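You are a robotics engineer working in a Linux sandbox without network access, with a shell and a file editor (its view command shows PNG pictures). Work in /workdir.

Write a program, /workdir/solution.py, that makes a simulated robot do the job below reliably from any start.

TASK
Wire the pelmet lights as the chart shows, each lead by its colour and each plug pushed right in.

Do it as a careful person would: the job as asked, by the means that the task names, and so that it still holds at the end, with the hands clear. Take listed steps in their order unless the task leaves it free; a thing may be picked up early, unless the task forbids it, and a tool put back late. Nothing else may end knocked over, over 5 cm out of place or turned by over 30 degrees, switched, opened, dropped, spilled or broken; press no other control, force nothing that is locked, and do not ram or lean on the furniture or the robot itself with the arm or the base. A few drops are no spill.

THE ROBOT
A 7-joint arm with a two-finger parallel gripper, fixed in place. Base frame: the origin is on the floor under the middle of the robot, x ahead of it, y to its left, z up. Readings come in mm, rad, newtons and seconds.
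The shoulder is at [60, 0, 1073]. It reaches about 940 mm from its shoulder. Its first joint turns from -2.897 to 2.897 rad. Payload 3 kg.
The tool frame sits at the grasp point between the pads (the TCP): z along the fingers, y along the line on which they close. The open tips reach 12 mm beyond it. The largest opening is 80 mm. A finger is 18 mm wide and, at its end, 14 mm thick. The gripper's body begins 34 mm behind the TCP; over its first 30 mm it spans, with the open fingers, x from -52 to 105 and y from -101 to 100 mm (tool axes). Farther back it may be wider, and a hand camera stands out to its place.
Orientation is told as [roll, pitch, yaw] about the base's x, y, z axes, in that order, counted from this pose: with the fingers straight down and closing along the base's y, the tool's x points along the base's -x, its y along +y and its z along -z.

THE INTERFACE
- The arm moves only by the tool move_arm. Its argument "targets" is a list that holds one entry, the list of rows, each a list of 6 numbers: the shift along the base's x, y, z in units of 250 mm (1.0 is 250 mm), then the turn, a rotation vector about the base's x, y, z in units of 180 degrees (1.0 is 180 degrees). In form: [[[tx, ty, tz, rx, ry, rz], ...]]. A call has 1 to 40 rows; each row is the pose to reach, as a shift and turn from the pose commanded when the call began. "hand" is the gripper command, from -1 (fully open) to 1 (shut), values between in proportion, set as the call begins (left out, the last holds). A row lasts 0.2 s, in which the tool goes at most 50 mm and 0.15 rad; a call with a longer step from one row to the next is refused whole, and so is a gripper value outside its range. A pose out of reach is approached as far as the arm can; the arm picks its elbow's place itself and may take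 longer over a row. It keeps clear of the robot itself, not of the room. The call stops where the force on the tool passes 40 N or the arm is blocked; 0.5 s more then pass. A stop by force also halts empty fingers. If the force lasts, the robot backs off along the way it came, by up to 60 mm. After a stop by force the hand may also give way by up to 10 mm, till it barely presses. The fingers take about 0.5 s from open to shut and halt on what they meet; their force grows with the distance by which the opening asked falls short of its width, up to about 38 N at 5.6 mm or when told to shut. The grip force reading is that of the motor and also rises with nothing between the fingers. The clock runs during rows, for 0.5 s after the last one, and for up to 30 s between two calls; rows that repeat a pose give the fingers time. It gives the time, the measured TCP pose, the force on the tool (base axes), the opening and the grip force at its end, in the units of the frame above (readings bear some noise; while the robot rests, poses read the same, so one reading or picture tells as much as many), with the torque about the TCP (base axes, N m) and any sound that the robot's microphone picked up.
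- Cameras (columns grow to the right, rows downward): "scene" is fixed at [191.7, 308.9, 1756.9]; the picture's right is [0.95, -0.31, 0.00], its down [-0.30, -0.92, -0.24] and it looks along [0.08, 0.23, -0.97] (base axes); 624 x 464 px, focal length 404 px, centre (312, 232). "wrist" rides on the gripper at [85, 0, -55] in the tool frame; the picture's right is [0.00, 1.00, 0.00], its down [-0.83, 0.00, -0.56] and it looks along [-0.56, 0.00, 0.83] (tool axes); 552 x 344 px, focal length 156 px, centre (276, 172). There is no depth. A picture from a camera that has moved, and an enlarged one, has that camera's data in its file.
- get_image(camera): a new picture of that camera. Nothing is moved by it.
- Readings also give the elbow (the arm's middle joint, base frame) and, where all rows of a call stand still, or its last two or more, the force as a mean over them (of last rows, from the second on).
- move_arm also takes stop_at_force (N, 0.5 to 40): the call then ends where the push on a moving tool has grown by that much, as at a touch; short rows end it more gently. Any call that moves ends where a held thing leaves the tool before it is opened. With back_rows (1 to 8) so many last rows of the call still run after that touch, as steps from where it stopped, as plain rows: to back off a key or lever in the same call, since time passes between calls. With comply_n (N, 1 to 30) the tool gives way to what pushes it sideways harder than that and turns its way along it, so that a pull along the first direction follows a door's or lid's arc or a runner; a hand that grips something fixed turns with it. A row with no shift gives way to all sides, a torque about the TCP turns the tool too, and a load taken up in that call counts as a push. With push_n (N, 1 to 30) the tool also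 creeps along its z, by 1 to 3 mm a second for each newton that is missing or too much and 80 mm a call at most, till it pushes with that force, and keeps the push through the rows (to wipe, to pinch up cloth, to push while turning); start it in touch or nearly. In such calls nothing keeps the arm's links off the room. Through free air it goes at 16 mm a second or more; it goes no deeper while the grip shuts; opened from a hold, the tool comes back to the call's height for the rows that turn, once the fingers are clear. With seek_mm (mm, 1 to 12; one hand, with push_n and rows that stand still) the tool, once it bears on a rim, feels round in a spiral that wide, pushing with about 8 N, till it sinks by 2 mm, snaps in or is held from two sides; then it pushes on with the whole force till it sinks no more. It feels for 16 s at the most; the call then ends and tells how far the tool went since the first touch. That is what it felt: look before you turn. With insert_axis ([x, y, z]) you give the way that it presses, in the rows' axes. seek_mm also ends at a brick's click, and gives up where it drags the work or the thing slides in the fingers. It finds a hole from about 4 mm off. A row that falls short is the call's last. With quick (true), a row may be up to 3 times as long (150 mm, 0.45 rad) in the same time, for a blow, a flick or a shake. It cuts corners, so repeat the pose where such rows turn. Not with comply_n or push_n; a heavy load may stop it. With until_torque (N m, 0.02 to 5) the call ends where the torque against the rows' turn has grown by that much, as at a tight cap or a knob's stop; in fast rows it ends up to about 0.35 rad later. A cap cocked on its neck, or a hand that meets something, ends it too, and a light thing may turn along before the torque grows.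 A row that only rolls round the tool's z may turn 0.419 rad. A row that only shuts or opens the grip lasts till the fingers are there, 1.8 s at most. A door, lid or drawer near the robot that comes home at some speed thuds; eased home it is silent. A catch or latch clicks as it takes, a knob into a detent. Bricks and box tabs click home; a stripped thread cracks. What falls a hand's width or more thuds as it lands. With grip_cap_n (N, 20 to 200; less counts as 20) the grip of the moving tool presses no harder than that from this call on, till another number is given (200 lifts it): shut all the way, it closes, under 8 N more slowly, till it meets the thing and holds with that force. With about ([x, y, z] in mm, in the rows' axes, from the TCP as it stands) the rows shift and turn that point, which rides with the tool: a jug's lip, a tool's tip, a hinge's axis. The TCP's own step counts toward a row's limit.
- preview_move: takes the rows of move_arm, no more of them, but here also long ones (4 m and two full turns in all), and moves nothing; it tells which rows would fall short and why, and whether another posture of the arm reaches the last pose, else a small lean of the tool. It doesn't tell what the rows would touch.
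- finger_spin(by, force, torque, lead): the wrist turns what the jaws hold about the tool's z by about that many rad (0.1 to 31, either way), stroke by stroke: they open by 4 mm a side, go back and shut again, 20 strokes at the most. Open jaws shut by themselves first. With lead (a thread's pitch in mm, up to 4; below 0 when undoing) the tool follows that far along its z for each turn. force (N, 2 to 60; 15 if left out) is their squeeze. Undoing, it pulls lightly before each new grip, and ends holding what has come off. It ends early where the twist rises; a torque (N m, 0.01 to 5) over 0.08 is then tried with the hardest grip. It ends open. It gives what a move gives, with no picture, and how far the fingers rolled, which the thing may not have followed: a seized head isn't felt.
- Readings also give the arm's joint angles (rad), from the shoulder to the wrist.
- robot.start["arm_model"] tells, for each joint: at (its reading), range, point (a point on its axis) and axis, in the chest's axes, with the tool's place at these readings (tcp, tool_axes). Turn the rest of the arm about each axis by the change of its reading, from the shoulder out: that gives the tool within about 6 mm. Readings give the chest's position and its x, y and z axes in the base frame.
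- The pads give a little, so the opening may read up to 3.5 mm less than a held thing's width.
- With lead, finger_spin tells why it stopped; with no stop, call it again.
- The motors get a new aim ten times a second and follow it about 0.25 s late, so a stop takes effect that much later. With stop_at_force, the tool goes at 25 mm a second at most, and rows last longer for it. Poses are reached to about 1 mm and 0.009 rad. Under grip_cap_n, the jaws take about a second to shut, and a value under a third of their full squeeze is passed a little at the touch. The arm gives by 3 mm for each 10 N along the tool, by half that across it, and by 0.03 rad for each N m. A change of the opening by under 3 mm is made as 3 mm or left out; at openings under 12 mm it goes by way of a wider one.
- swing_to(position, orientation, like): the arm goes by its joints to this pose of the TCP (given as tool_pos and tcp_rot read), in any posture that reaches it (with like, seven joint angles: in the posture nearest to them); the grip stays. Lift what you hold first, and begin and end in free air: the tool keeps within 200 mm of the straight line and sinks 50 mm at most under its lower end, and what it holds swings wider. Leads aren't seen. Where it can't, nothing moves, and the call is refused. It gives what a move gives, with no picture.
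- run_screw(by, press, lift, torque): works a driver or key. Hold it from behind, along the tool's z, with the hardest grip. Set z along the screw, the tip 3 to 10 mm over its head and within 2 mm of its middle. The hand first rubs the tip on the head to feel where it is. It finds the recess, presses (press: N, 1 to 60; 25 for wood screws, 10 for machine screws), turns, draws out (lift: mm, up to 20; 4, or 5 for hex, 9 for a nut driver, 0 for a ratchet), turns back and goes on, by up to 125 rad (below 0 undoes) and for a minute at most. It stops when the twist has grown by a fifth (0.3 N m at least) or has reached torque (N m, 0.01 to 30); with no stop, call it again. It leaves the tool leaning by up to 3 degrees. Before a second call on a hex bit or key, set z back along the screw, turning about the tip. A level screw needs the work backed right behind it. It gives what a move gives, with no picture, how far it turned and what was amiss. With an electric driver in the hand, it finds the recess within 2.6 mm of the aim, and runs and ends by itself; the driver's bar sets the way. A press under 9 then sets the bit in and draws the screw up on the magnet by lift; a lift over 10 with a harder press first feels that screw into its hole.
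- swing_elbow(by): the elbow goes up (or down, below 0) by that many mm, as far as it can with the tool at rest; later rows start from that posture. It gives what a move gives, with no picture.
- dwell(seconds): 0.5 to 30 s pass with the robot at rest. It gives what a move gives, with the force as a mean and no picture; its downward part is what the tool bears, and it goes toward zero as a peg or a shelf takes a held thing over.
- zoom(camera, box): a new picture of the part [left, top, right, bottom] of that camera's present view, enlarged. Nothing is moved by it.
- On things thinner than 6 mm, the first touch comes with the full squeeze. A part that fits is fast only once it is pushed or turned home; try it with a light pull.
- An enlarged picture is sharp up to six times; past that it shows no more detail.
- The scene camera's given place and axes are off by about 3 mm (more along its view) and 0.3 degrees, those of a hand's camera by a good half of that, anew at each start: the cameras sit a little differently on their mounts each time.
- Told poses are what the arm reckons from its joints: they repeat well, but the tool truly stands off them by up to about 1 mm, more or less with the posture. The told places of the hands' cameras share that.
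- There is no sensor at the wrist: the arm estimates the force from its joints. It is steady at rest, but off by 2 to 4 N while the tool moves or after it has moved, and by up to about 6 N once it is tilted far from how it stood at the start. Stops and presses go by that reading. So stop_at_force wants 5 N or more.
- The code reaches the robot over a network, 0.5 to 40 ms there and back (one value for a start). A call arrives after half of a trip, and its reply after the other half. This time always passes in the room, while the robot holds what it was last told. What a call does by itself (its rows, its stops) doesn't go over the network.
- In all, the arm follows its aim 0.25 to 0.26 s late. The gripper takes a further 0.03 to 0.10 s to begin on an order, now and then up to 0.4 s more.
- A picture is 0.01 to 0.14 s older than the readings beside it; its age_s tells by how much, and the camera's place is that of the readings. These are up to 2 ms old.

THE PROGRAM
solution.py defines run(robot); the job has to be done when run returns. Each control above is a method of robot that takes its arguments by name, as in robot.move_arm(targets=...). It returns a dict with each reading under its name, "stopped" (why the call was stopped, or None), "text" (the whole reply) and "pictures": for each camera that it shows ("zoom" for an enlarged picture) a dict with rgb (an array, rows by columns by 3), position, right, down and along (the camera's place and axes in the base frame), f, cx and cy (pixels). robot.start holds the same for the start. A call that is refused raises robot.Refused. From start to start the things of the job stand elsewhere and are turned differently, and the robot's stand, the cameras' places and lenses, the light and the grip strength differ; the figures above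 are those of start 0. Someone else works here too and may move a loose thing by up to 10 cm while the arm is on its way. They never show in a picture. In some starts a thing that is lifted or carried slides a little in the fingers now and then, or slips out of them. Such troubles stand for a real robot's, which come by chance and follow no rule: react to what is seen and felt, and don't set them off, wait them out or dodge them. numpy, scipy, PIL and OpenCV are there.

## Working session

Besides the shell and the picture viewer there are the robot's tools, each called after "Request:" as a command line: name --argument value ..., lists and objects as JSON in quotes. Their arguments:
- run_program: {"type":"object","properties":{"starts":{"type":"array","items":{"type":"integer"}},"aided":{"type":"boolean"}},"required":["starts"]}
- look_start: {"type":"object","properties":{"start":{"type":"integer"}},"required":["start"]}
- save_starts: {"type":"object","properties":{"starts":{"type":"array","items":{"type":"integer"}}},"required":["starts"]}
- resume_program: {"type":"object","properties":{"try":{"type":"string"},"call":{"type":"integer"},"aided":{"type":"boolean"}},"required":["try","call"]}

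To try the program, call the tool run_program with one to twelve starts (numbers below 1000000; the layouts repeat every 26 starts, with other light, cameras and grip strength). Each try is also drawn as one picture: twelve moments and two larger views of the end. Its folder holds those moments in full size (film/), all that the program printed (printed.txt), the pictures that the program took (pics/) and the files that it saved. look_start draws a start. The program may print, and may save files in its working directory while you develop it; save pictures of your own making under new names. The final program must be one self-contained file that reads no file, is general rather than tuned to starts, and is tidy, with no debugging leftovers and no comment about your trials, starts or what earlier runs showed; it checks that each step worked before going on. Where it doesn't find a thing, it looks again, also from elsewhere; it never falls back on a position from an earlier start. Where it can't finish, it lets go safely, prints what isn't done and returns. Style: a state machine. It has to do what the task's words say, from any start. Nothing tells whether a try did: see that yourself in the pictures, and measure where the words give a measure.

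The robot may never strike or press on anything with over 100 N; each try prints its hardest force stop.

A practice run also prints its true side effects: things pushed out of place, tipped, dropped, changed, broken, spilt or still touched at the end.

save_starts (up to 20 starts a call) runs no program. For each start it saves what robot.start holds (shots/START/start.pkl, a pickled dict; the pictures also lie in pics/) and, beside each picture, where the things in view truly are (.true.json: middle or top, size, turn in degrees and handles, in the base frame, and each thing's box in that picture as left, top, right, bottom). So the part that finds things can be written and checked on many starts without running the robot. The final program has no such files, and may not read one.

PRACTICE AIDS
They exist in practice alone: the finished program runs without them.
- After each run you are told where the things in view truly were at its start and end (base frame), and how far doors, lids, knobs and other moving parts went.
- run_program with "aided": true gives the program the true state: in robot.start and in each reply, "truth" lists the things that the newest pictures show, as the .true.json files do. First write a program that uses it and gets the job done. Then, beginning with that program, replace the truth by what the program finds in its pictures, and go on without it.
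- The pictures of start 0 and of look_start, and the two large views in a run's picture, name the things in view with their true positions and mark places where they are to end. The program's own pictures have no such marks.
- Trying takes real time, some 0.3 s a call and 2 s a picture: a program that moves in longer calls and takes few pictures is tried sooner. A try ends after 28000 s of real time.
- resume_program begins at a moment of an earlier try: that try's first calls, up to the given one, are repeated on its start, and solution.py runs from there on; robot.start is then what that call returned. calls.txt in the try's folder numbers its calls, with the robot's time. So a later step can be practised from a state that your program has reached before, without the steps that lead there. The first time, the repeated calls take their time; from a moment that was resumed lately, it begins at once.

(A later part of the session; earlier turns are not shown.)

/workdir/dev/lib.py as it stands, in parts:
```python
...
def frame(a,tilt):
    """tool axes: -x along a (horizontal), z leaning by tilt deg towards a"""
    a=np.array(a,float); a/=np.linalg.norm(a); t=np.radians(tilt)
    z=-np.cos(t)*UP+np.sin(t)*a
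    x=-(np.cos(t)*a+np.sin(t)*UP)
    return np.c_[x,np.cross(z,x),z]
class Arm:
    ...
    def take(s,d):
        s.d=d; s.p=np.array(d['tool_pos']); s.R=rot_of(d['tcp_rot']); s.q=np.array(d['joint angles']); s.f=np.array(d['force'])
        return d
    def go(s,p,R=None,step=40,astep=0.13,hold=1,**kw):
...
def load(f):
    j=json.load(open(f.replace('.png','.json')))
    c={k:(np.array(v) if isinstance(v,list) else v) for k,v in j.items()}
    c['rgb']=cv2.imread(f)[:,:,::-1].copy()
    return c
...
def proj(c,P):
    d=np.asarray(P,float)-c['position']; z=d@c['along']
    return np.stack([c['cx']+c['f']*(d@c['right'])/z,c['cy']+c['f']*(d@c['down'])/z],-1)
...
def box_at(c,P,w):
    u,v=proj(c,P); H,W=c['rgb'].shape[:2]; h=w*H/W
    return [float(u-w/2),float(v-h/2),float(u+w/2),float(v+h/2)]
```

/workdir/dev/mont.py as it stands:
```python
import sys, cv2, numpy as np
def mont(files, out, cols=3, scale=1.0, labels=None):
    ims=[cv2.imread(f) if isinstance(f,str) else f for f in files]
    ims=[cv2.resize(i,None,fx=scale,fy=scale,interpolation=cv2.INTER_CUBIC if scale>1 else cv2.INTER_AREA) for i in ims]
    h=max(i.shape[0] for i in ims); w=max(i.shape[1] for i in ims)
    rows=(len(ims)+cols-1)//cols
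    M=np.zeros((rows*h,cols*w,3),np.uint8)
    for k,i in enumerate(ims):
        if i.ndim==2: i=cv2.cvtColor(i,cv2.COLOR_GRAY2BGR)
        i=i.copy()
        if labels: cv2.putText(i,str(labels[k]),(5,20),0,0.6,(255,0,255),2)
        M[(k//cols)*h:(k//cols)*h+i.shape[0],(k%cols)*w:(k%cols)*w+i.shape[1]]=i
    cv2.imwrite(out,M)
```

View /workdir/dev/m0.png

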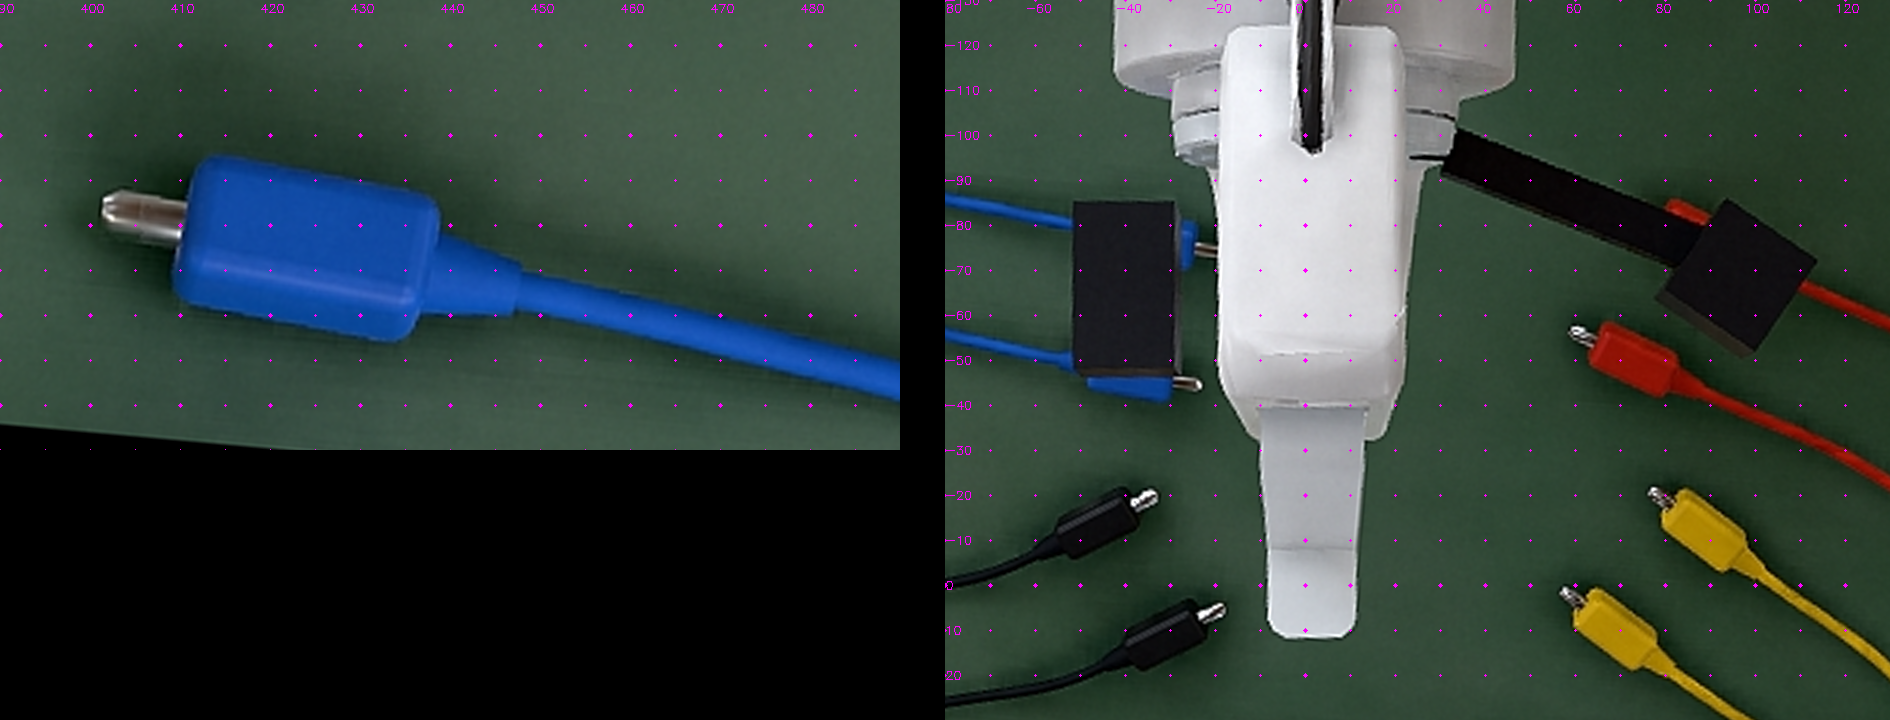

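Request:
run_program --starts '[4]'

```text
start 4: the program ran to its end; ended at 54 s after 33 calls; force stops 1, the hardest at 40 N; side effects: none; picture: runs/007_start4/film.png
truly, at the start (base frame, mm): black lead middle [584.0, 570.0, 743.0]; black plug middle [443.0, 523.0, 747.0], turned -132.0 degrees; black plug middle [421.0, 564.0, 747.0], turned -171.0 degrees; red lead middle [113.0, 516.0, 743.0]; red plug middle [244.0, 425.0, 747.0], turned 75.0 degrees; red plug middle [264.0, 466.0, 747.0], turned -115.0 degrees; blue lead middle [579.0, 418.0, 743.0]; blue plug middle [420.0, 425.0, 747.0], turned -110.0 degrees; blue plug middle [429.0, 470.0, 747.0], turned -95.0 degrees; yellow lead middle [132.0, 643.0, 743.0]; yellow plug middle [240.0, 526.0, 747.0], turned -132.0 degrees; yellow plug middle [269.0, 562.0, 747.0], turned 74.0 degrees
truly, at the end (base frame, mm): black lead middle [584.0, 570.0, 743.0]; black plug middle [443.0, 523.0, 747.0], turned -132.0 degrees; red lead middle [113.0, 516.0, 743.0]; red plug middle [244.0, 425.0, 747.0], turned 75.0 degrees; red plug middle [264.0, 466.0, 747.0], turned -115.0 degrees; blue lead middle [579.0, 418.0, 743.0]; blue plug middle [420.0, 425.0, 747.0], turned -110.0 degrees; blue plug middle [429.0, 470.0, 747.0], turned -95.0 degrees; yellow plug middle [240.0, 526.0, 747.0], turned -132.0 degrees; wiring chart middle [325.0, 809.0, 1013.0], turned 0.0 degrees
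> [334.9 470.  829.7] f [0.4 2.  3.3] open 40.1 q [-0.014  0.806  0.874  2.519 -0.164 -0.431 -0.871] stop None
go [335. 470. 830.] -> [335.6 470.1 831. ] f [-1.3 -0.9 -0.1] open 40.1 q [ 1.005  0.552  0.098  1.908 -0.274  1.096 -0.293] stop None
go [335. 470. 775.] -> [335.2 470.3 774.3] f [-2.  -0.1 -0.7] open 40.1 q [ 1.042  0.667  0.058  1.887 -0.286  1.002 -0.276] stop None
go [335. 470. 740.] -> [334.4 469.8 755.1] f [-0.3 -0.8  0.4] open 40.1 q [ 1.038  0.709  0.059  1.873 -0.286  0.977 -0.271] stop stopped in row 12: the force on the tool changed by as much as was asked; the commanded pose now lies on the row's line, as far along as the tool got
TILT -25 [334.4, 469.8, 755.1] [0.0, 0.438, 1.573] [-0.3, -0.8, 0.4] [0.05, 0.09, 0.06]
go [335. 470. 830.] -> [335.3 469.5 830.5] f [-0.6 -0.8  0.2] open 40.1 q [ 1.023  0.552  0.08   1.908 -0.267  1.094 -0.3  ] stop None
go [335. 470. 830.] -> [334.8 470.6 829.8] f [-3.2 -0.7  0.2] open 40.1 q [ 1.122  0.801  0.044  1.524 -0.328  1.616 -0.278] stop None
go [335. 470. 790.] -> [335.  469.9 789.2] f [-2.7 -0.8  1.8] open 40.1 q [ 1.119  0.878  0.044  1.503 -0.333  1.562 -0.26 ] stop None
go [335. 470. 740.] -> [335.2 463.5 787.4] f [-1.3 -0.4 -0.8] open 40.1 q [ 1.11   0.857  0.047  1.545 -0.335  1.531 -0.258] stop stopped in row 10: the arm was blocked (hand on something outside); the commanded pose is now the measured one
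TILT -48 [335.2, 463.5, 787.4] [0.0, 0.826, 1.567] [-1.3, -0.4, -0.8] [-0.03, -0.01, 0.03]
go [335. 470. 830.] -> [335.  469.9 830. ] f [-0.8 -1.2 -0.3] open 40.1 q [ 1.114  0.799  0.054  1.525 -0.332  1.614 -0.276] stop None
go [335. 470. 830.] -> [334.8 470.3 830.4] f [-2.1 -0.9 -1.2] open 40.1 q [ 1.145  0.894  0.038  1.389 -0.354  1.777 -0.291] stop None
go [335. 470. 790.] -> [334.8 469.9 818.6] f [-1.9 -0.5  0.5] open 40.1 q [ 1.145  0.922  0.038  1.377 -0.356  1.766 -0.286] stop stopped in row 2: the force on the tool passed its limit at 40 N (the readings are from after the stop); the commanded pose is now the measured one
go [335. 470. 740.] -> [334.6 464.  826.5] f [-2.8 -0.3  1.5] open 40.1 q [ 1.138  0.878  0.04   1.431 -0.358  1.747 -0.281] stop stopped in row 5: the arm was blocked (hand on something outside); the commanded pose is now the measured one
TILT -55 [334.6, 464.0, 826.5] [-0.006, 0.958, 1.571] [-2.8, -0.3, 1.5] [0.14, 0.02, 0.21]
go [335. 470. 830.] -> [334.8 470.1 830.6] f [-2.  -0.5  0.3] open 40.1 q [ 1.143  0.888  0.042  1.398 -0.356  1.77  -0.286] stop None
```

```bash
cd /workdir && cut -c1-230 runs/007_start4/printed.txt | head -28
```

```text
go [335. 470. 900.] -> [335.  470.4 900.2] f [ 1.5 -0.3  1.4] open 40.1 q [ 0.836  0.248  0.204  2.239 -0.086  0.66  -0.469] stop None
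go [335. 470. 830.] -> [335.  469.5 829.7] f [1.2 1.2 0.1] open 40.1 q [ 0.881  0.4    0.15   2.239 -0.11   0.508 -0.456] stop None
go [335. 470. 775.] -> [334.6 470.4 775. ] f [0.5 0.6 1.8] open 40.1 q [ 0.913  0.536  0.113  2.21  -0.159  0.405 -0.414] stop None
go [335. 470. 740.] -> [334.9 470.  752.7] f [-0.9 -0.9  3.6] open 40.1 q [ 0.918  0.593  0.103  2.19  -0.171  0.367 -0.405] stop stopped in row 13: the force on the tool changed by as much as was asked; the commanded pose now lie
TILT 0 [334.9, 470.0, 752.7] [-0.004, 0.001, 1.571] [-0.9, -0.9, 3.6] [0.15, 0.04, 0.13]
go [335. 470. 830.] -> [335.3 469.4 829.9] f [ 0.1 -1.1 -0.2] open 40.1 q [ 0.864  0.401  0.166  2.236 -0.124  0.515 -0.445] stop None
go [335. 470. 830.] -> [334.9 469.7 829.7] f [-1.5  2.4  1.9] open 40.1 q [ 0.649  0.4    0.363  2.381  0.075  0.169 -0.672] stop None
go [335. 470. 775.] -> [335.5 470.3 774.8] f [1.2 1.5 2.9] open 40.1 q [ 0.719  0.55   0.284  2.34   0.026  0.051 -0.649] stop None
go [335. 470. 740.] -> [335.  470.  754.6] f [-1.9  1.1  2.4] open 40.1 q [ 0.735  0.607  0.265  2.321  0.017  0.014 -0.649] stop stopped in row 13: the force on the tool changed by as much as was asked; the commanded pose now lie
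TILT 15 [335.0, 470.0, 754.6] [-0.003, -0.262, 1.572] [-1.9, 1.1, 2.4] [-0.07, -0.15, -0.13]
go [335. 470. 830.] -> [334.9 470.3 829.5] f [ 0.2 -1.2  0.4] open 40.1 q [ 0.651  0.401  0.36   2.377  0.047  0.171 -0.648] stop None
go [335. 470. 830.] -> [335.5 470.3 830.6] f [1.  1.3 0.2] open 40.1 q [ 0.361  0.482  0.635  2.45   0.129 -0.061 -0.813] stop None
go [335. 470. 775.] -> [334.2 469.9 774.2] f [0.4 0.  3.4] open 40.1 q [ 0.452  0.639  0.529  2.4    0.101 -0.164 -0.836] stop None
go [335. 470. 740.] -> [335.1 470.  755.3] f [0.3 0.4 3.1] open 40.1 q [ 0.489  0.691  0.492  2.372  0.099 -0.188 -0.838] stop stopped in row 12: the force on the tool changed by as much as was asked; the commanded pose now lies o
TILT 25 [335.1, 470.0, 755.3] [0.003, -0.433, 1.566] [0.3, 0.4, 3.1] [-0.15, 0.05, 0.04]
go [335. 470. 830.] -> [335.  469.8 830.1] f [0.6 1.3 1.9] open 40.1 q [ 0.361  0.48   0.63   2.45   0.106 -0.052 -0.794] stop None
go [335. 470. 830.] -> [335.1 470.  829.4] f [-2.   2.7  3.6] open 40.1 q [ 0.072  0.689  0.852  2.506 -0.01  -0.316 -0.881] stop None
go [335. 470. 775.] -> [334.5 469.5 774.9] f [0.9 2.2 2.2] open 40.1 q [ 0.168  0.84   0.733  2.443 -0.035 -0.407 -0.935] stop None
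go [335. 470. 740.] -> [335.2 469.8 759.8] f [ 1.6 -0.3  1.9] open 40.1 q [ 0.195  0.876  0.703  2.419 -0.037 -0.419 -0.946] stop stopped in row 10: the force on the tool changed by as much as was asked; the commanded pose now lie
TILT 38 [335.2, 469.8, 759.8] [0.004, -0.658, 1.565] [1.6, -0.3, 1.9] [-0.08, 0.2, 0.06]
go [335. 470. 830.] -> [334.4 470.1 829.5] f [2.  1.4 2.5] open 40.1 q [ 0.068  0.689  0.845  2.506 -0.045 -0.314 -0.86 ] stop None
go [335. 470. 830.] -> [335.2 470.3 831.2] f [-0.4  3.7  0.6] open 40.1 q [-0.016  0.808  0.883  2.52  -0.141 -0.44  -0.894] stop None
go [335. 470. 790.] -> [334.9 469.9 788.6] f [-1.3  2.3  2.3] open 40.1 q [ 0.045  0.925  0.798  2.466 -0.171 -0.489 -0.939] stop None
go [335. 470. 740.] -> [334.8 470.  772.9] f [1.9 2.4 4.8] open 40.1 q [ 0.072  0.963  0.766  2.443 -0.176 -0.506 -0.951] stop stopped in row 11: the force on the tool changed by as much as was asked; the commanded pose now lies o
TILT 45 [334.8, 470.0, 772.9] [0.002, -0.786, 1.571] [1.9, 2.4, 4.8] [-0.56, 0.17, 0.11]
go [335. 470. 830.] -> [334.9 470.  829.7] f [0.4 2.  3.3] open 40.1 q [-0.014  0.806  0.874  2.519 -0.164 -0.431 -0.871] stop None
go [335. 470. 830.] -> [335.6 470.1 831. ] f [-1.3 -0.9 -0.1] open 40.1 q [ 1.005  0.552  0.098  1.908 -0.274  1.096 -0.293] stop None
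go [335. 470. 775.] -> [335.2 470.3 774.3] f [-2.  -0.1 -0.7] open 40.1 q [ 1.042  0.667  0.058  1.887 -0.286  1.002 -0.276] stop None
```

View /workdir/runs/007_start4/film.png

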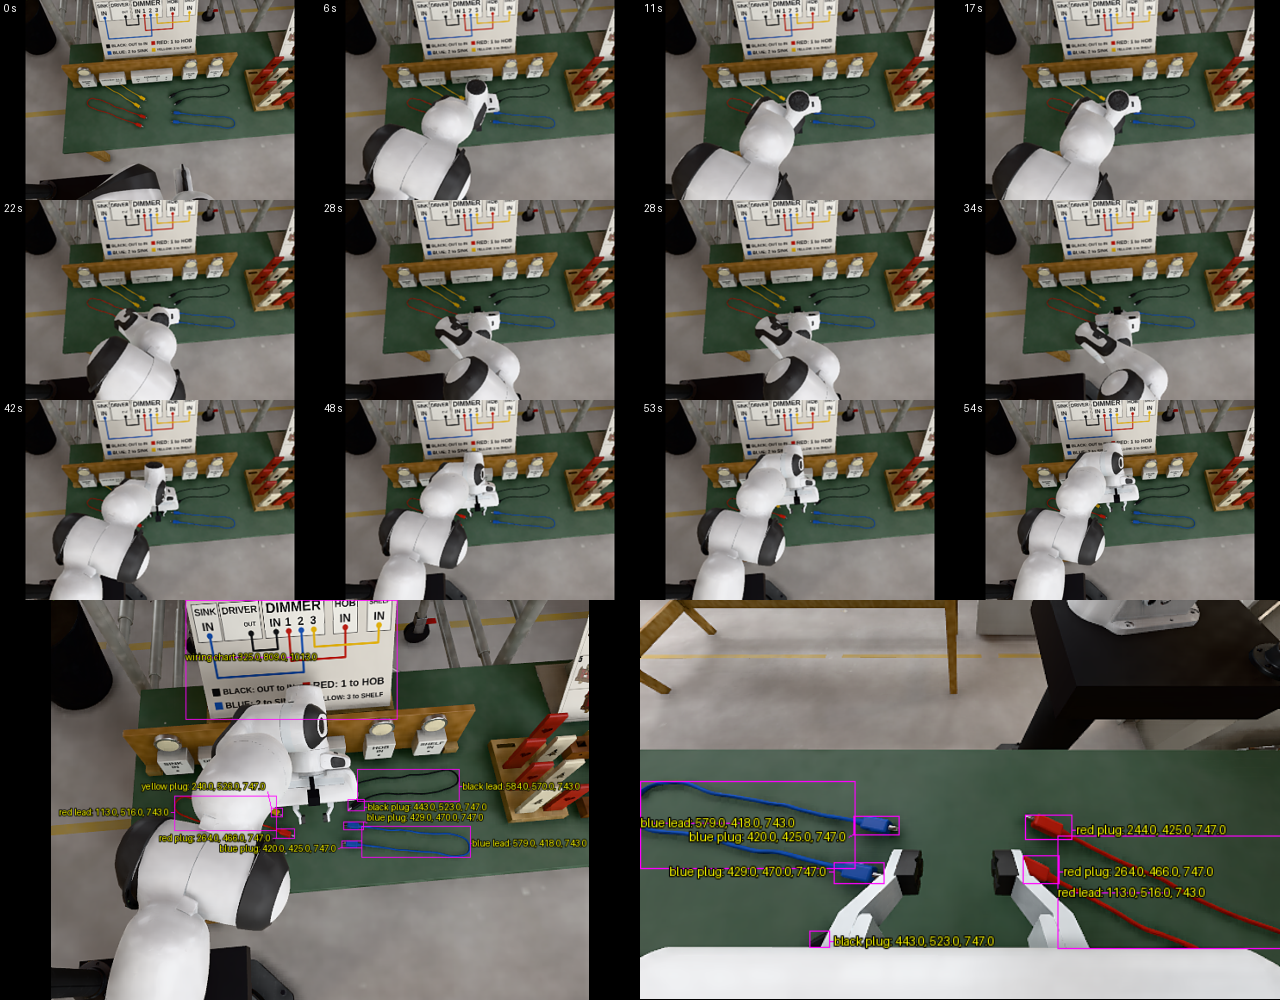

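```bash
cd /workdir && cat > solution.py <<'E'
import sys; sys.path.insert(0,'/workdir/dev')
from lib import *
def hand(w): return 1-w/40
def run(robot):
    A=Arm(robot)
    sc=robot.start['pictures']['scene']
    Y=np.array([0,1.,0])
    an=np.radians(169.5); a=np.array([np.cos(an),np.sin(an),0])
    C=np.array([429,470,747.]); T=C-3*a+[0,0,10]
    R=frame(a,25)
    A.go([430,400,950],frame(Y,0),hand=hand(30))
    A.go(T+[0,0,90],R)
    w=robot.get_image(camera='wrist')['pictures']['wrist']
    robot.zoom(camera='wrist',box=box_at(w,C,92))
    A.go(T+[0,0,20],R)
    A.go(T,R,step=5)
    w=robot.get_image(camera='wrist')['pictures']['wrist']
    bx=box_at(w,C,92)
    robot.zoom(camera='wrist',box=bx)
    d=A.go(T,R,hand=1,hold=3); print(d['text'])
    robot.zoom(camera='wrist',box=bx)
    A.go(T+[0,0,80],R,step=15)
    robot.zoom(camera='wrist',box=bx)
    robot.get_image(camera='scene')
    S=np.array([348,635,791.]); R=frame(Y,25)
    E=S-17*Y+[0,0,10]
    A.go(E-80*Y+[0,0,30],R,step=20)
    robot.get_image(camera='wrist')
    robot.zoom(camera='wrist',box=bx)
    robot.get_image(camera='scene')
    A.go(E-18*Y,R,step=20)
    robot.zoom(camera='wrist',box=bx)
    d=A.go(E+4*Y,R,step=1,stop_at_force=8); print(d['text'])
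    robot.zoom(camera='wrist',box=bx)
    robot.zoom(camera='scene',box=box_at(sc,S,104))
    d=robot.move_arm(targets=[[[0]*6]*3],push_n=25,seek_mm=4,insert_axis=list(Y)); A.take(d); print(d['text'])
    robot.zoom(camera='wrist',box=bx)
    d=A.go(A.p,R,hand=hand(28),hold=3); print(d['text'])
    A.go(A.p-60*R[:,2],R,step=15)
    w=robot.get_image(camera='wrist')['pictures']['wrist']
    robot.zoom(camera='wrist',box=box_at(w,S,92))
    A.go([600,300,1000],frame(Y,0))
    robot.get_image(camera='scene')
    robot.zoom(camera='scene',box=box_at(sc,S,104))
E
```

```text
(no output)
```

Request:
run_program --starts '[4]'

```text
start 4: the program ran to its end; ended at 35 s after 31 calls; force stops 0; side effects: none; picture: runs/008_start4/film.png
truly, at the start (base frame, mm): black lead middle [584.0, 570.0, 743.0]; black plug middle [443.0, 523.0, 747.0], turned -132.0 degrees; black plug middle [421.0, 564.0, 747.0], turned -171.0 degrees; red lead middle [113.0, 516.0, 743.0]; red plug middle [244.0, 425.0, 747.0], turned 75.0 degrees; red plug middle [264.0, 466.0, 747.0], turned -115.0 degrees; blue lead middle [579.0, 418.0, 743.0]; blue plug middle [420.0, 425.0, 747.0], turned -110.0 degrees; blue plug middle [429.0, 470.0, 747.0], turned -95.0 degrees; yellow lead middle [132.0, 643.0, 743.0]; yellow plug middle [240.0, 526.0, 747.0], turned -132.0 degrees; yellow plug middle [269.0, 562.0, 747.0], turned 74.0 degrees
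truly, at the end (base frame, mm): black lead middle [584.0, 570.0, 743.0]; black plug middle [443.0, 523.0, 747.0], turned 99.0 degrees; black plug middle [421.0, 564.0, 747.0], turned -171.0 degrees; red lead middle [113.0, 516.0, 743.0]; red plug middle [244.0, 425.0, 747.0], turned 75.0 degrees; red plug middle [264.0, 466.0, 747.0], turned -115.0 degrees; blue lead middle [482.0, 481.0, 752.0]; blue plug middle [392.0, 407.0, 747.0], turned 46.0 degrees; blue plug middle [348.0, 620.0, 790.0], turned -36.0 degrees; yellow lead middle [132.0, 643.0, 743.0]; yellow plug middle [240.0, 526.0, 747.0], turned -132.0 degrees; yellow plug middle [269.0, 562.0, 747.0], turned 74.0 degrees; fir board middle [845.0, 465.0, 824.0], turned 0.0 degrees; heart board middle [845.0, 525.0, 824.0], turned 0.0 degrees; heart board middle [915.0, 465.0, 824.0], turned 0.0 degrees; heart board middle [845.0, 585.0, 824.0], turned 0.0 degrees
.175  0.752  0.108 -1.236] stop None
go [348. 600. 801.] -> [347.4 600.1 800.1] f [0.1 1.4 1.6] open 13.3 q [ 1.005  0.686  0.168  1.96   0.656  0.134 -1.087] stop None
go [348. 622. 801.] -> [348.1 612.  800.5] f [ 0.1 -0.6 -1.1] open 13.3 q [ 1.04   0.705  0.134  1.918  0.63   0.162 -1.049] stop stopped in row 15: the force on the tool changed by as much as was asked; the commanded pose now lies on the row's line, as far along as the tool got
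time: 20.8
tool_pos: [348.1, 612.0, 800.5]
tcp_rot: [0.001, -0.431, 1.569]
force: [0.1, -0.6, -1.1]
torque: [-0.13, 0.08, -0.06]
opening: 13.3
grip_force: 42.0
joint angles: [1.04, 0.705, 0.134, 1.918, 0.63, 0.162, -1.049]
elbow: [186.1, 236.0, 1261.1]
joints allow a turn about the tool's z of: [3.491, -3.84]
chest position: [-0.1, 0.2, 1073.2]
chest axes: [[1.0, 0.0, 0.0], [0.0, 1.0, 0.0], [0.0, 0.0, 1.0]]
stopped in row 15: the force on the tool changed by as much as was asked; the commanded pose now lies on the row's line, as far along as the tool got
time: 29.1
tool_pos: [347.8, 617.3, 800.5]
tcp_rot: [-0.021, -0.427, 1.578]
force: [1.0, -1.8, 0.8]
mean force: [0.08, -9.27, 1.33]
torque: [-0.04, 0.16, 0.07]
opening: 13.3
grip_force: 42.1
joint angles: [1.065, 0.712, 0.113, 1.908, 0.599, 0.152, -1.014]
elbow: [182.0, 239.9, 1258.8]
joints allow a turn about the tool's z of: [3.491, -3.84]
the tool went since the first touch: [-0.3, 4.7, 0.0]
chest position: [-0.1, 0.3, 1073.2]
chest axes: [[1.0, 0.0001, 0.0], [-0.0001, 1.0, 0.0], [0.0, 0.0, 1.0]]
heard: snap
stopped in row 3: it sank and bears again, or is held from two sides; the commanded pose is now the measured one
go [347.8 617.3 800.5] -> [348.1 618.1 800.4] f [ 0.2  1.4 -0.2] open 28.2 q [ 1.037  0.716  0.141  1.902  0.613  0.155 -1.033] stop None
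time: 30.5
tool_pos: [348.1, 618.1, 800.4]
tcp_rot: [-0.002, -0.438, 1.571]
force: [0.2, 1.4, -0.2]
mean force: [0.15, 1.4, -0.01]
torque: [-0.16, 0.02, -0.02]
opening: 28.2
grip_force: 0.1
joint angles: [1.037, 0.716, 0.141, 1.902, 0.613, 0.155, -1.033]
elbow: [187.1, 238.0, 1258.0]
joints allow a turn about the tool's z of: [3.491, -3.84]
chest position: [-0.1, 0.2, 1073.2]
chest axes: [[1.0, 0.0, 0.0], [0.0, 1.0, 0.0], [0.0, 0.0, 1.0]]
go [348.1 592.7 854.8] -> [347.9 591.8 854. ] f [-0.4  0.9 -0.3] open 28.2 q [ 1.018  0.545  0.134  2.035  0.602  0.202 -1.021] stop None
go [ 600.  300. 1000.] -> [ 600.4  299.9 1000.3] f [ 0.1 -0.9  1.2] open 28.2 q [ 0.778  0.293 -0.293  1.88   0.096  0.991 -1.126] stop None
```

```bash
cd /workdir && grep '^go' runs/008_start4/printed.txt | cut -c1-150 | head -8; python3 -c "
import sys,glob; sys.path.insert(0,'dev')
from mont import *
f=sorted(glob.glob('runs/008_start4/pics/*.png'))[2:]
print(len(f))
g=[x for x in f if cv2.imread(x).shape[0]==344]
h=[x for x in f if cv2.imread(x).shape[0]!=344]
mont(g,'dev/m0.png',4,.85,[x[-13:-4] for x in g])
mont(h,'dev/m1.png',3,1,[x[-13:-4] for x in h])
"
```

```text
go [430. 400. 950.] -> [429.9 400.  949.7] f [ 0.8 -0.8  1.7] open 29.9 q [ 0.761  0.152  0.065  2.215 -0.009  0.778 -0.742] stop None
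go [431.9 469.5 847. ] -> [431.5 469.2 846.9] f [-0.4  0.3  0. ] open 29.9 q [ 0.524  0.606  0.318  1.834  0.222  0.979 -2.297] stop None
go [431.9 469.5 777. ] -> [432.7 469.5 777.4] f [-0.7  2.4 -0.6] open 29.9 q [ 0.534  0.75   0.307  1.799  0.194  0.878 -2.314] stop None
go [431.9 469.5 757. ] -> [430.9 469.4 756.8] f [0.6 2.5 0.5] open 29.9 q [ 0.56   0.789  0.281  1.789  0.211  0.848 -2.334] stop None
go [431.9 469.5 757. ] -> [432.4 469.4 757.2] f [-0.1  1.4 -0.6] open 13.3 q [ 0.559  0.791  0.281  1.784  0.211  0.852 -2.334] stop None
go [431.9 469.5 837. ] -> [432.3 469.6 837.2] f [-0.6  1.7  0.4] open 13.3 q [ 0.525  0.628  0.316  1.826  0.216  0.969 -2.299] stop None
go [348. 538. 831.] -> [347.9 537.9 831.1] f [0.9 0.9 2.7] open 13.3 q [ 0.86   0.515  0.272  2.175  0.752  0.108 -1.236] stop None
go [348. 600. 801.] -> [347.4 600.1 800.1] f [0.1 1.4 1.6] open 13.3 q [ 1.005  0.686  0.168  1.96   0.656  0.134 -1.087] stop None
18
```

View /workdir/dev/m0.png

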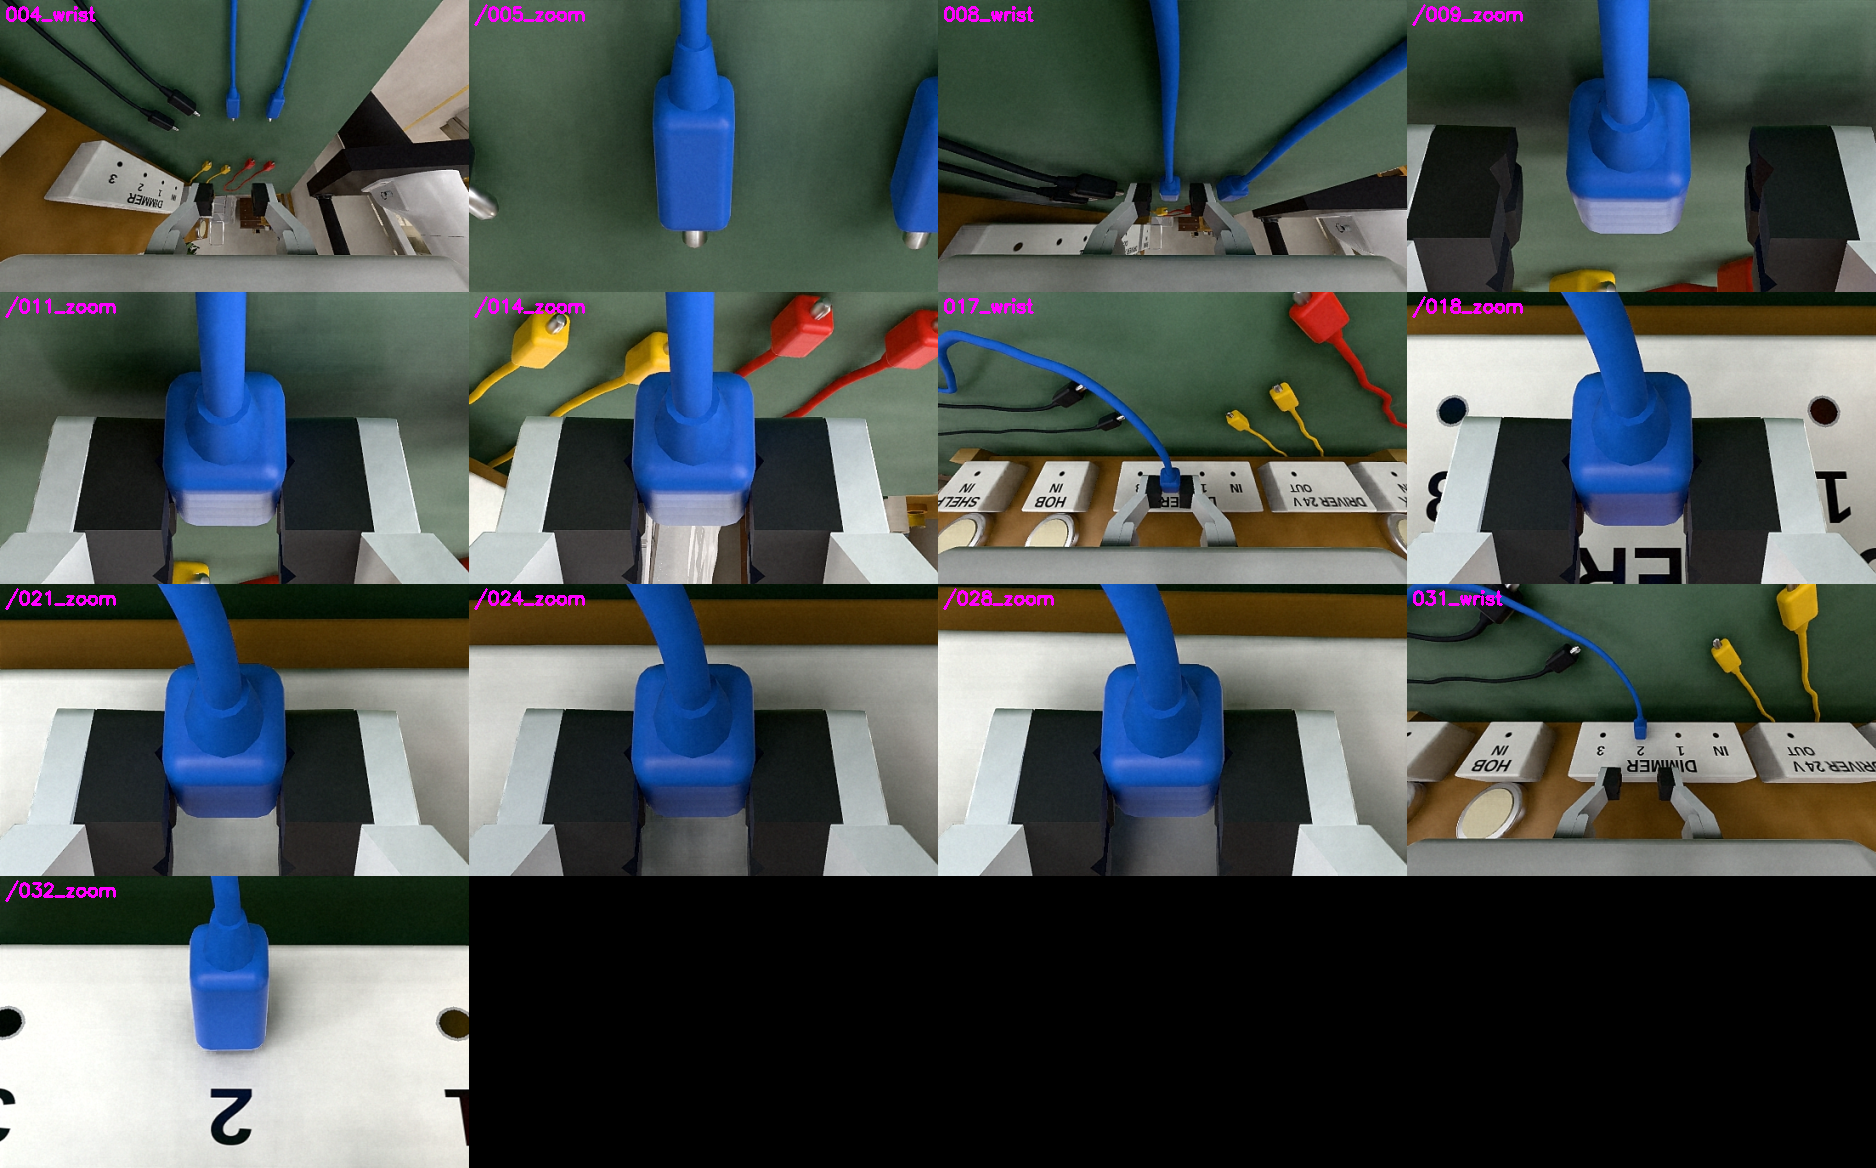

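View /workdir/dev/m1.png

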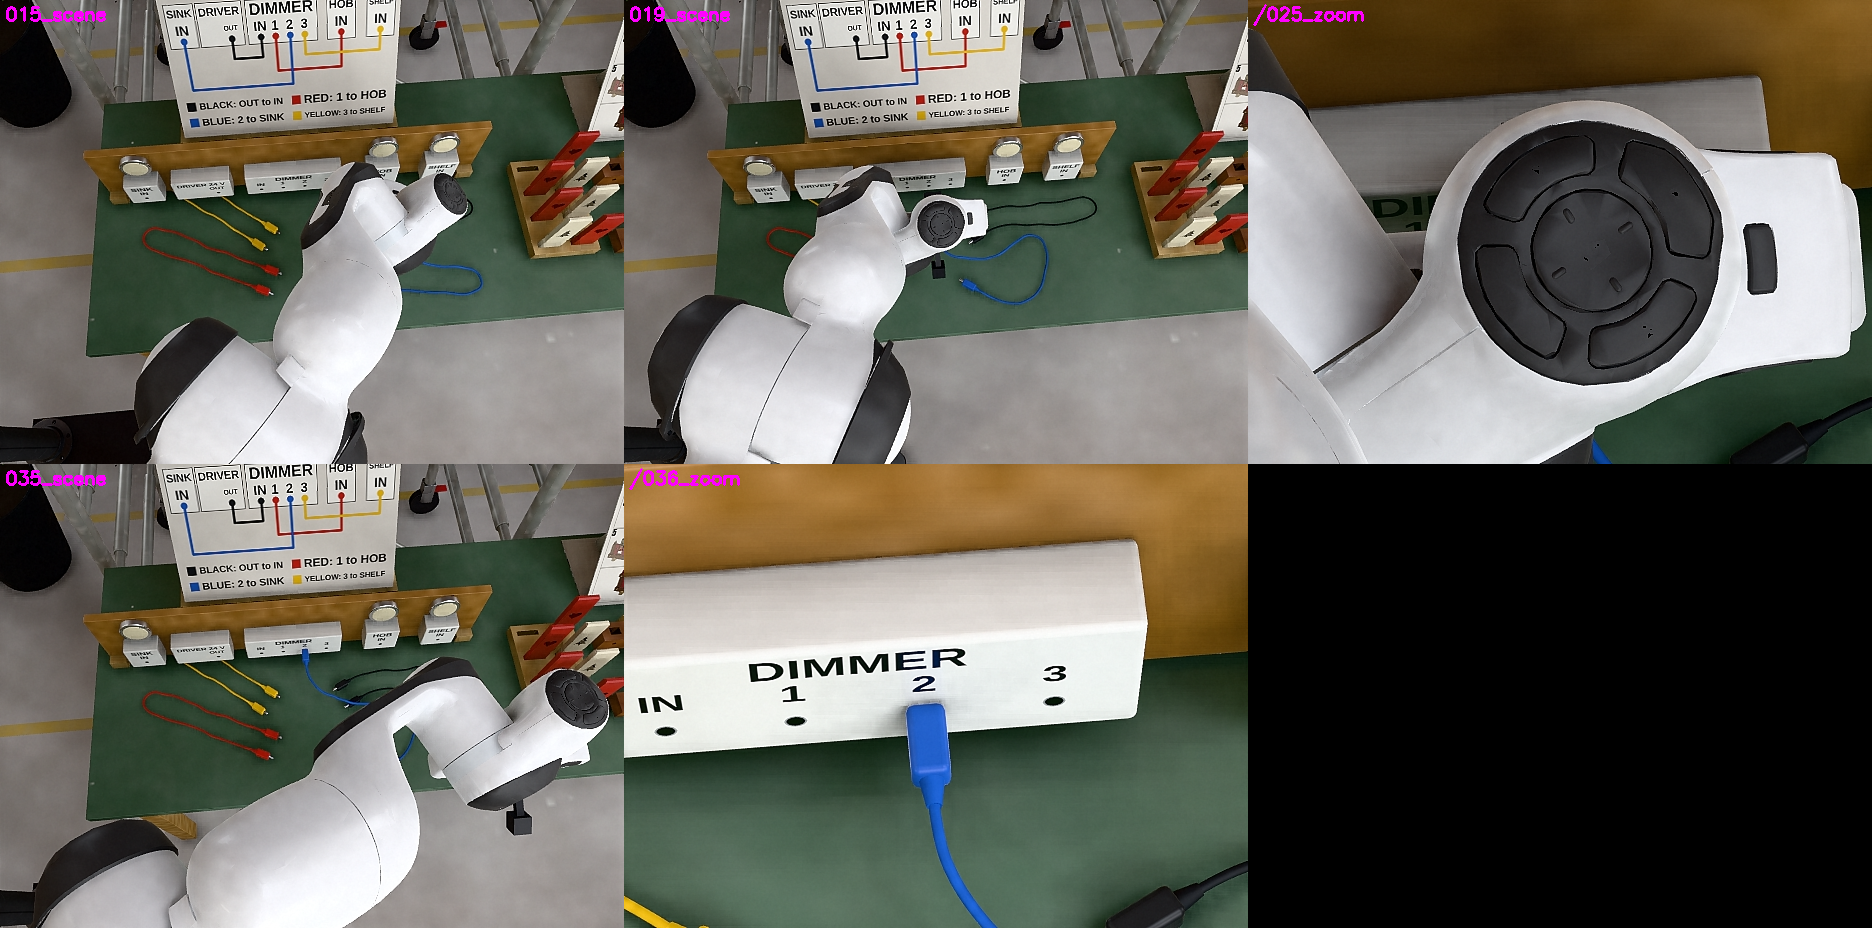

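```bash
cd /workdir && cat > dev/colstat.py <<'E'
import sys; sys.path.insert(0,'dev')
from lib import *
import pickle
for i in range(0,26,2):
    d=pickle.load(open(f'shots/{i}/start.pkl','rb'))
    t=json.load(open(f'shots/{i}/pics/000_scene.true.json'))['things']
    for cam in ('scene','wrist'):
        c=d['pictures'][cam]; im=c['rgb'].astype(float)
        hsv=cv2.cvtColor(c['rgb'],cv2.COLOR_RGB2HSV)
        g=(hsv[...,0]>45)&(hsv[...,0]<90)&(hsv[...,1]>50)
        out=[np.median(im[g],0).astype(int).tolist()]
        for col in ('black','red','blue','yellow'):
            px=[]
            for x in t:
                if x['name']==col+' plug':
                    u,v=proj(c,np.array(x['centre'])+[0,0,3])
                    if 0<u<im.shape[1] and 0<v<im.shape[0]: px.append(im[int(v),int(u)].astype(int).tolist())
            out.append(px[:1])
        print(i,cam,out)
E
python3 dev/colstat.py
```

```text
0 scene [[43, 62, 45], [[31, 35, 34]], [[126, 15, 4]], [[33, 66, 106]], [[153, 134, 49]]]
0 wrist [[58, 82, 61], [[21, 22, 25]], [], [[15, 70, 158]], [[212, 164, 7]]]
2 scene [[52, 74, 57], [[10, 14, 14]], [[148, 28, 14]], [[23, 70, 144]], [[193, 155, 25]]]
2 wrist [[49, 72, 55], [[9, 10, 14]], [[146, 19, 5]], [[7, 63, 146]], [[187, 147, 5]]]
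4 scene [[55, 77, 59], [[14, 14, 17]], [[165, 29, 14]], [[18, 72, 160]], [[198, 161, 34]]]
4 wrist [[60, 82, 63], [[16, 16, 19]], [[176, 28, 11]], [[12, 69, 161]], [[210, 162, 0]]]
6 scene [[58, 81, 63], [[19, 23, 26]], [[87, 88, 91]], [[21, 81, 178]], [[212, 165, 3]]]
6 wrist [[53, 73, 59], [[23, 25, 28]], [[142, 24, 19]], [[22, 67, 147]], [[169, 134, 3]]]
8 scene [[49, 68, 54], [[12, 13, 15]], [[150, 22, 14]], [[11, 64, 147]], [[178, 138, 4]]]
8 wrist [[50, 70, 56], [[19, 23, 26]], [[137, 23, 19]], [[32, 64, 136]], [[172, 130, 7]]]
10 scene [[54, 75, 57], [[15, 16, 18]], [[159, 25, 11]], [[22, 73, 163]], [[193, 150, 11]]]
10 wrist [[44, 62, 46], [[23, 23, 25]], [[137, 34, 30]], [[32, 70, 139]], [[160, 121, 4]]]
12 scene [[49, 73, 55], [[9, 10, 12]], [[152, 20, 8]], [[6, 64, 149]], [[195, 155, 4]]]
12 wrist [[55, 80, 64], [[7, 9, 11]], [], [[8, 68, 159]], [[190, 148, 0]]]
14 scene [[53, 74, 54], [[17, 15, 15]], [[153, 24, 11]], [[17, 69, 151]], [[196, 153, 14]]]
14 wrist [[48, 66, 47], [[6, 10, 9]], [[147, 21, 7]], [[14, 67, 146]], [[172, 132, 8]]]
16 scene [[55, 77, 59], [[17, 21, 19]], [[167, 38, 27]], [[37, 86, 175]], [[207, 164, 6]]]
16 wrist [[57, 77, 56], [[18, 21, 20]], [[158, 21, 6]], [[13, 65, 145]], [[230, 182, 31]]]
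18 scene [[50, 73, 58], [[14, 16, 20]], [[155, 22, 10]], [[17, 71, 159]], [[207, 164, 15]]]
18 wrist [[53, 76, 60], [[7, 11, 15]], [[154, 21, 10]], [[11, 67, 156]], [[185, 141, 0]]]
20 scene [[45, 63, 45], [[8, 9, 9]], [[148, 19, 8]], [[18, 64, 137]], [[169, 128, 0]]]
20 wrist [[48, 68, 52], [[8, 10, 6]], [[138, 15, 3]], [[9, 59, 134]], []]
22 scene [[60, 82, 64], [[22, 22, 26]], [[180, 29, 15]], [[22, 77, 169]], [[209, 164, 6]]]
22 wrist [[57, 74, 54], [[26, 29, 27]], [[140, 39, 32]], [[47, 75, 135]], [[220, 171, 38]]]
24 scene [[46, 66, 48], [[15, 16, 17]], [[142, 25, 11]], [[15, 61, 141]], [[179, 142, 11]]]
24 wrist [[51, 70, 51], [[7, 7, 4]], [[148, 21, 8]], [[10, 62, 141]], [[187, 146, 15]]]
```

```bash
mkdir -p /workdir/src && cd /workdir && cat > dev/bf.py <<'E'
import sys; sys.path.insert(0,'dev')
from lib import *
from mont import mont
import pickle, time
from scipy.optimize import minimize
MODULES=[(-343,-277),(-250,-130),(-99,99),(152,218),(277,343)]
def template():
    on=np.concatenate([np.linspace(a+10,b-10,2+int((b-a)/35)) for a,b in MODULES])
    gaps=np.array([-365,-263,-114,112,138,232,262,365.])
    bare=np.r_[-385,-360,np.arange(-260,141,40),247,360,385]
    row=lambda u,n,z: np.c_[u,np.full(len(u),n),np.full(len(u),z)].astype(float)
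    return [('white',1,np.r_[row(on,10,101),row(on,28,101),row(on,0,40)]),
            ('white',-1,np.r_[row(gaps,30,101),row(on,-14,20)]),
            ('wood',1,np.r_[row(bare,38,120),row(bare,38,150),row(bare,46,165)]),
            ('wood',-.5,np.r_[row(np.array([-412,412.]),38,120),row(np.array([-412,412.]),38,150),row(bare[3:-4],70,178)]),
            ('green',.5,row(bare,-60,0))]
def maps(c):
    h,s,v=cv2.split(cv2.cvtColor(cv2.GaussianBlur(c['rgb'],(0,0),.7),cv2.COLOR_RGB2HSV))
    return dict(white=(s<45)&(v>105),wood=(h>=10)&(h<=24)&(s>110)&(v>40),green=(h>45)&(h<90)&(s>40))
def find(c):
    M=maps(c); T=template()
    def score(x,y,yaw,z,S):
        tot=0
        for name,w,P in T:
            X=x[...,None]+np.cos(yaw)*P[:,0]-np.sin(yaw)*P[:,1]; Y=y[...,None]+np.sin(yaw)*P[:,0]+np.cos(yaw)*P[:,1]
            uv=proj(c,np.stack([X,Y,X*0+z+P[:,2]],-1)).astype(np.float32)-.5
            tot=tot+w*cv2.remap(S[name],uv[...,0],uv[...,1],cv2.INTER_LINEAR).mean(-1)
        return tot
    S={k:cv2.GaussianBlur(m.astype(np.float32),(0,0),1.5) for k,m in M.items()}
    v,u=np.nonzero(M['wood'])
    d=c['along']+np.outer(u+.5-c['cx'],c['right'])/c['f']+np.outer(v+.5-c['cy'],c['down'])/c['f']
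    P=c['position']+d*((875-c['position'][2])/d[:,2:])
    G=np.unique(np.round(P[:,:2]/12),axis=0)*12
    best=(-9,)
    for yaw in np.radians(np.arange(0,360,3)):
        x=G[:,0]+38*np.sin(yaw); y=G[:,1]-38*np.cos(yaw)
        s=score(x,y,yaw,740,S); k=s.argmax()
        best=max(best,(s[k],x[k],y[k],yaw))
    p=np.r_[best[1:3],best[3]*300,740]
    f=lambda p:-score(np.array([p[0]]),np.array([p[1]]),p[2]/300,740,S)[0]
    r=minimize(f,p[:3],method='Nelder-Mead',options=dict(initial_simplex=p[:3]+np.r_[np.zeros((1,3)),6*np.eye(3)],xatol=.2))
    return r.x[0],r.x[1],np.degrees(r.x[2]/300),-r.fun
if __name__=='__main__':
  out={}
  for i in range(26):
    d=pickle.load(open(f'shots/{i}/start.pkl','rb'))
    t=time.time(); r=find(d['pictures']['scene']); print(i,np.round(r,2),round(time.time()-t,1)); out[i]=[float(x) for x in r]
  json.dump(out,open('dev/boards.json','w'))
E
python3 dev/bf.py
```

```text
0 [3.1733e+02 6.4085e+02 5.0000e-02 2.2800e+00] 1.1
1 [609.75 364.15 315.31   2.36] 1.0
2 [ 3.2653e+02  6.2987e+02 -2.0000e-01  2.3900e+00] 1.2
3 [683.16 321.39 270.11   2.32] 1.0
4 [ 3.2352e+02  6.3059e+02 -1.9000e-01  2.2800e+00] 0.8
5 [ 3.3200e+02  5.8233e+02 -8.0000e-02  2.3600e+00] 0.8
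6 [ 3.7790e+02  5.8663e+02 -1.1000e-01  2.3300e+00] 0.6
7 [3.2569e+02 6.3872e+02 2.0000e-01 2.1800e+00] 0.7
8 [5.7253e+02 5.8639e+02 2.2000e-01 1.4700e+00] 0.4
9 [ 3.2441e+02  6.3813e+02 -1.0000e-01  2.2500e+00] 0.7
10 [3.2837e+02 6.3551e+02 1.3000e-01 2.3300e+00] 0.7
11 [ 293.55 -607.79  225.24    2.22] 0.6
12 [ 2.7168e+02  6.8412e+02 -6.0000e-02  2.3700e+00] 0.6
13 [3.2636e+02 6.3051e+02 6.0000e-02 2.3000e+00] 1.1
14 [532.04 502.66 314.78   2.25] 0.7
15 [607.95 357.32 315.08   2.17] 1.0
16 [ 3.1839e+02  5.8151e+02 -2.9000e-01  2.3400e+00] 1.0
17 [ 3.2781e+02  6.3906e+02 -2.5000e-01  2.3600e+00] 0.8
18 [ 3.2173e+02  6.3381e+02 -5.0000e-02  2.3600e+00] 1.0
19 [ 3.8441e+02  5.8012e+02 -5.5000e-01  2.2300e+00] 1.0
20 [ 2.6907e+02  6.8505e+02 -9.0000e-02  2.2300e+00] 0.8
21 [ 2.7850e+02  6.8229e+02 -2.9000e-01  2.1600e+00] 1.0
22 [607.22 360.07 315.21   2.05] 0.9
23 [649.16 257.4  314.86   2.18] 1.0
24 [612.85 357.12 315.14   2.28] 1.0
25 [3.3086e+02 5.3843e+02 2.0000e-01 1.8800e+00] 0.5
```

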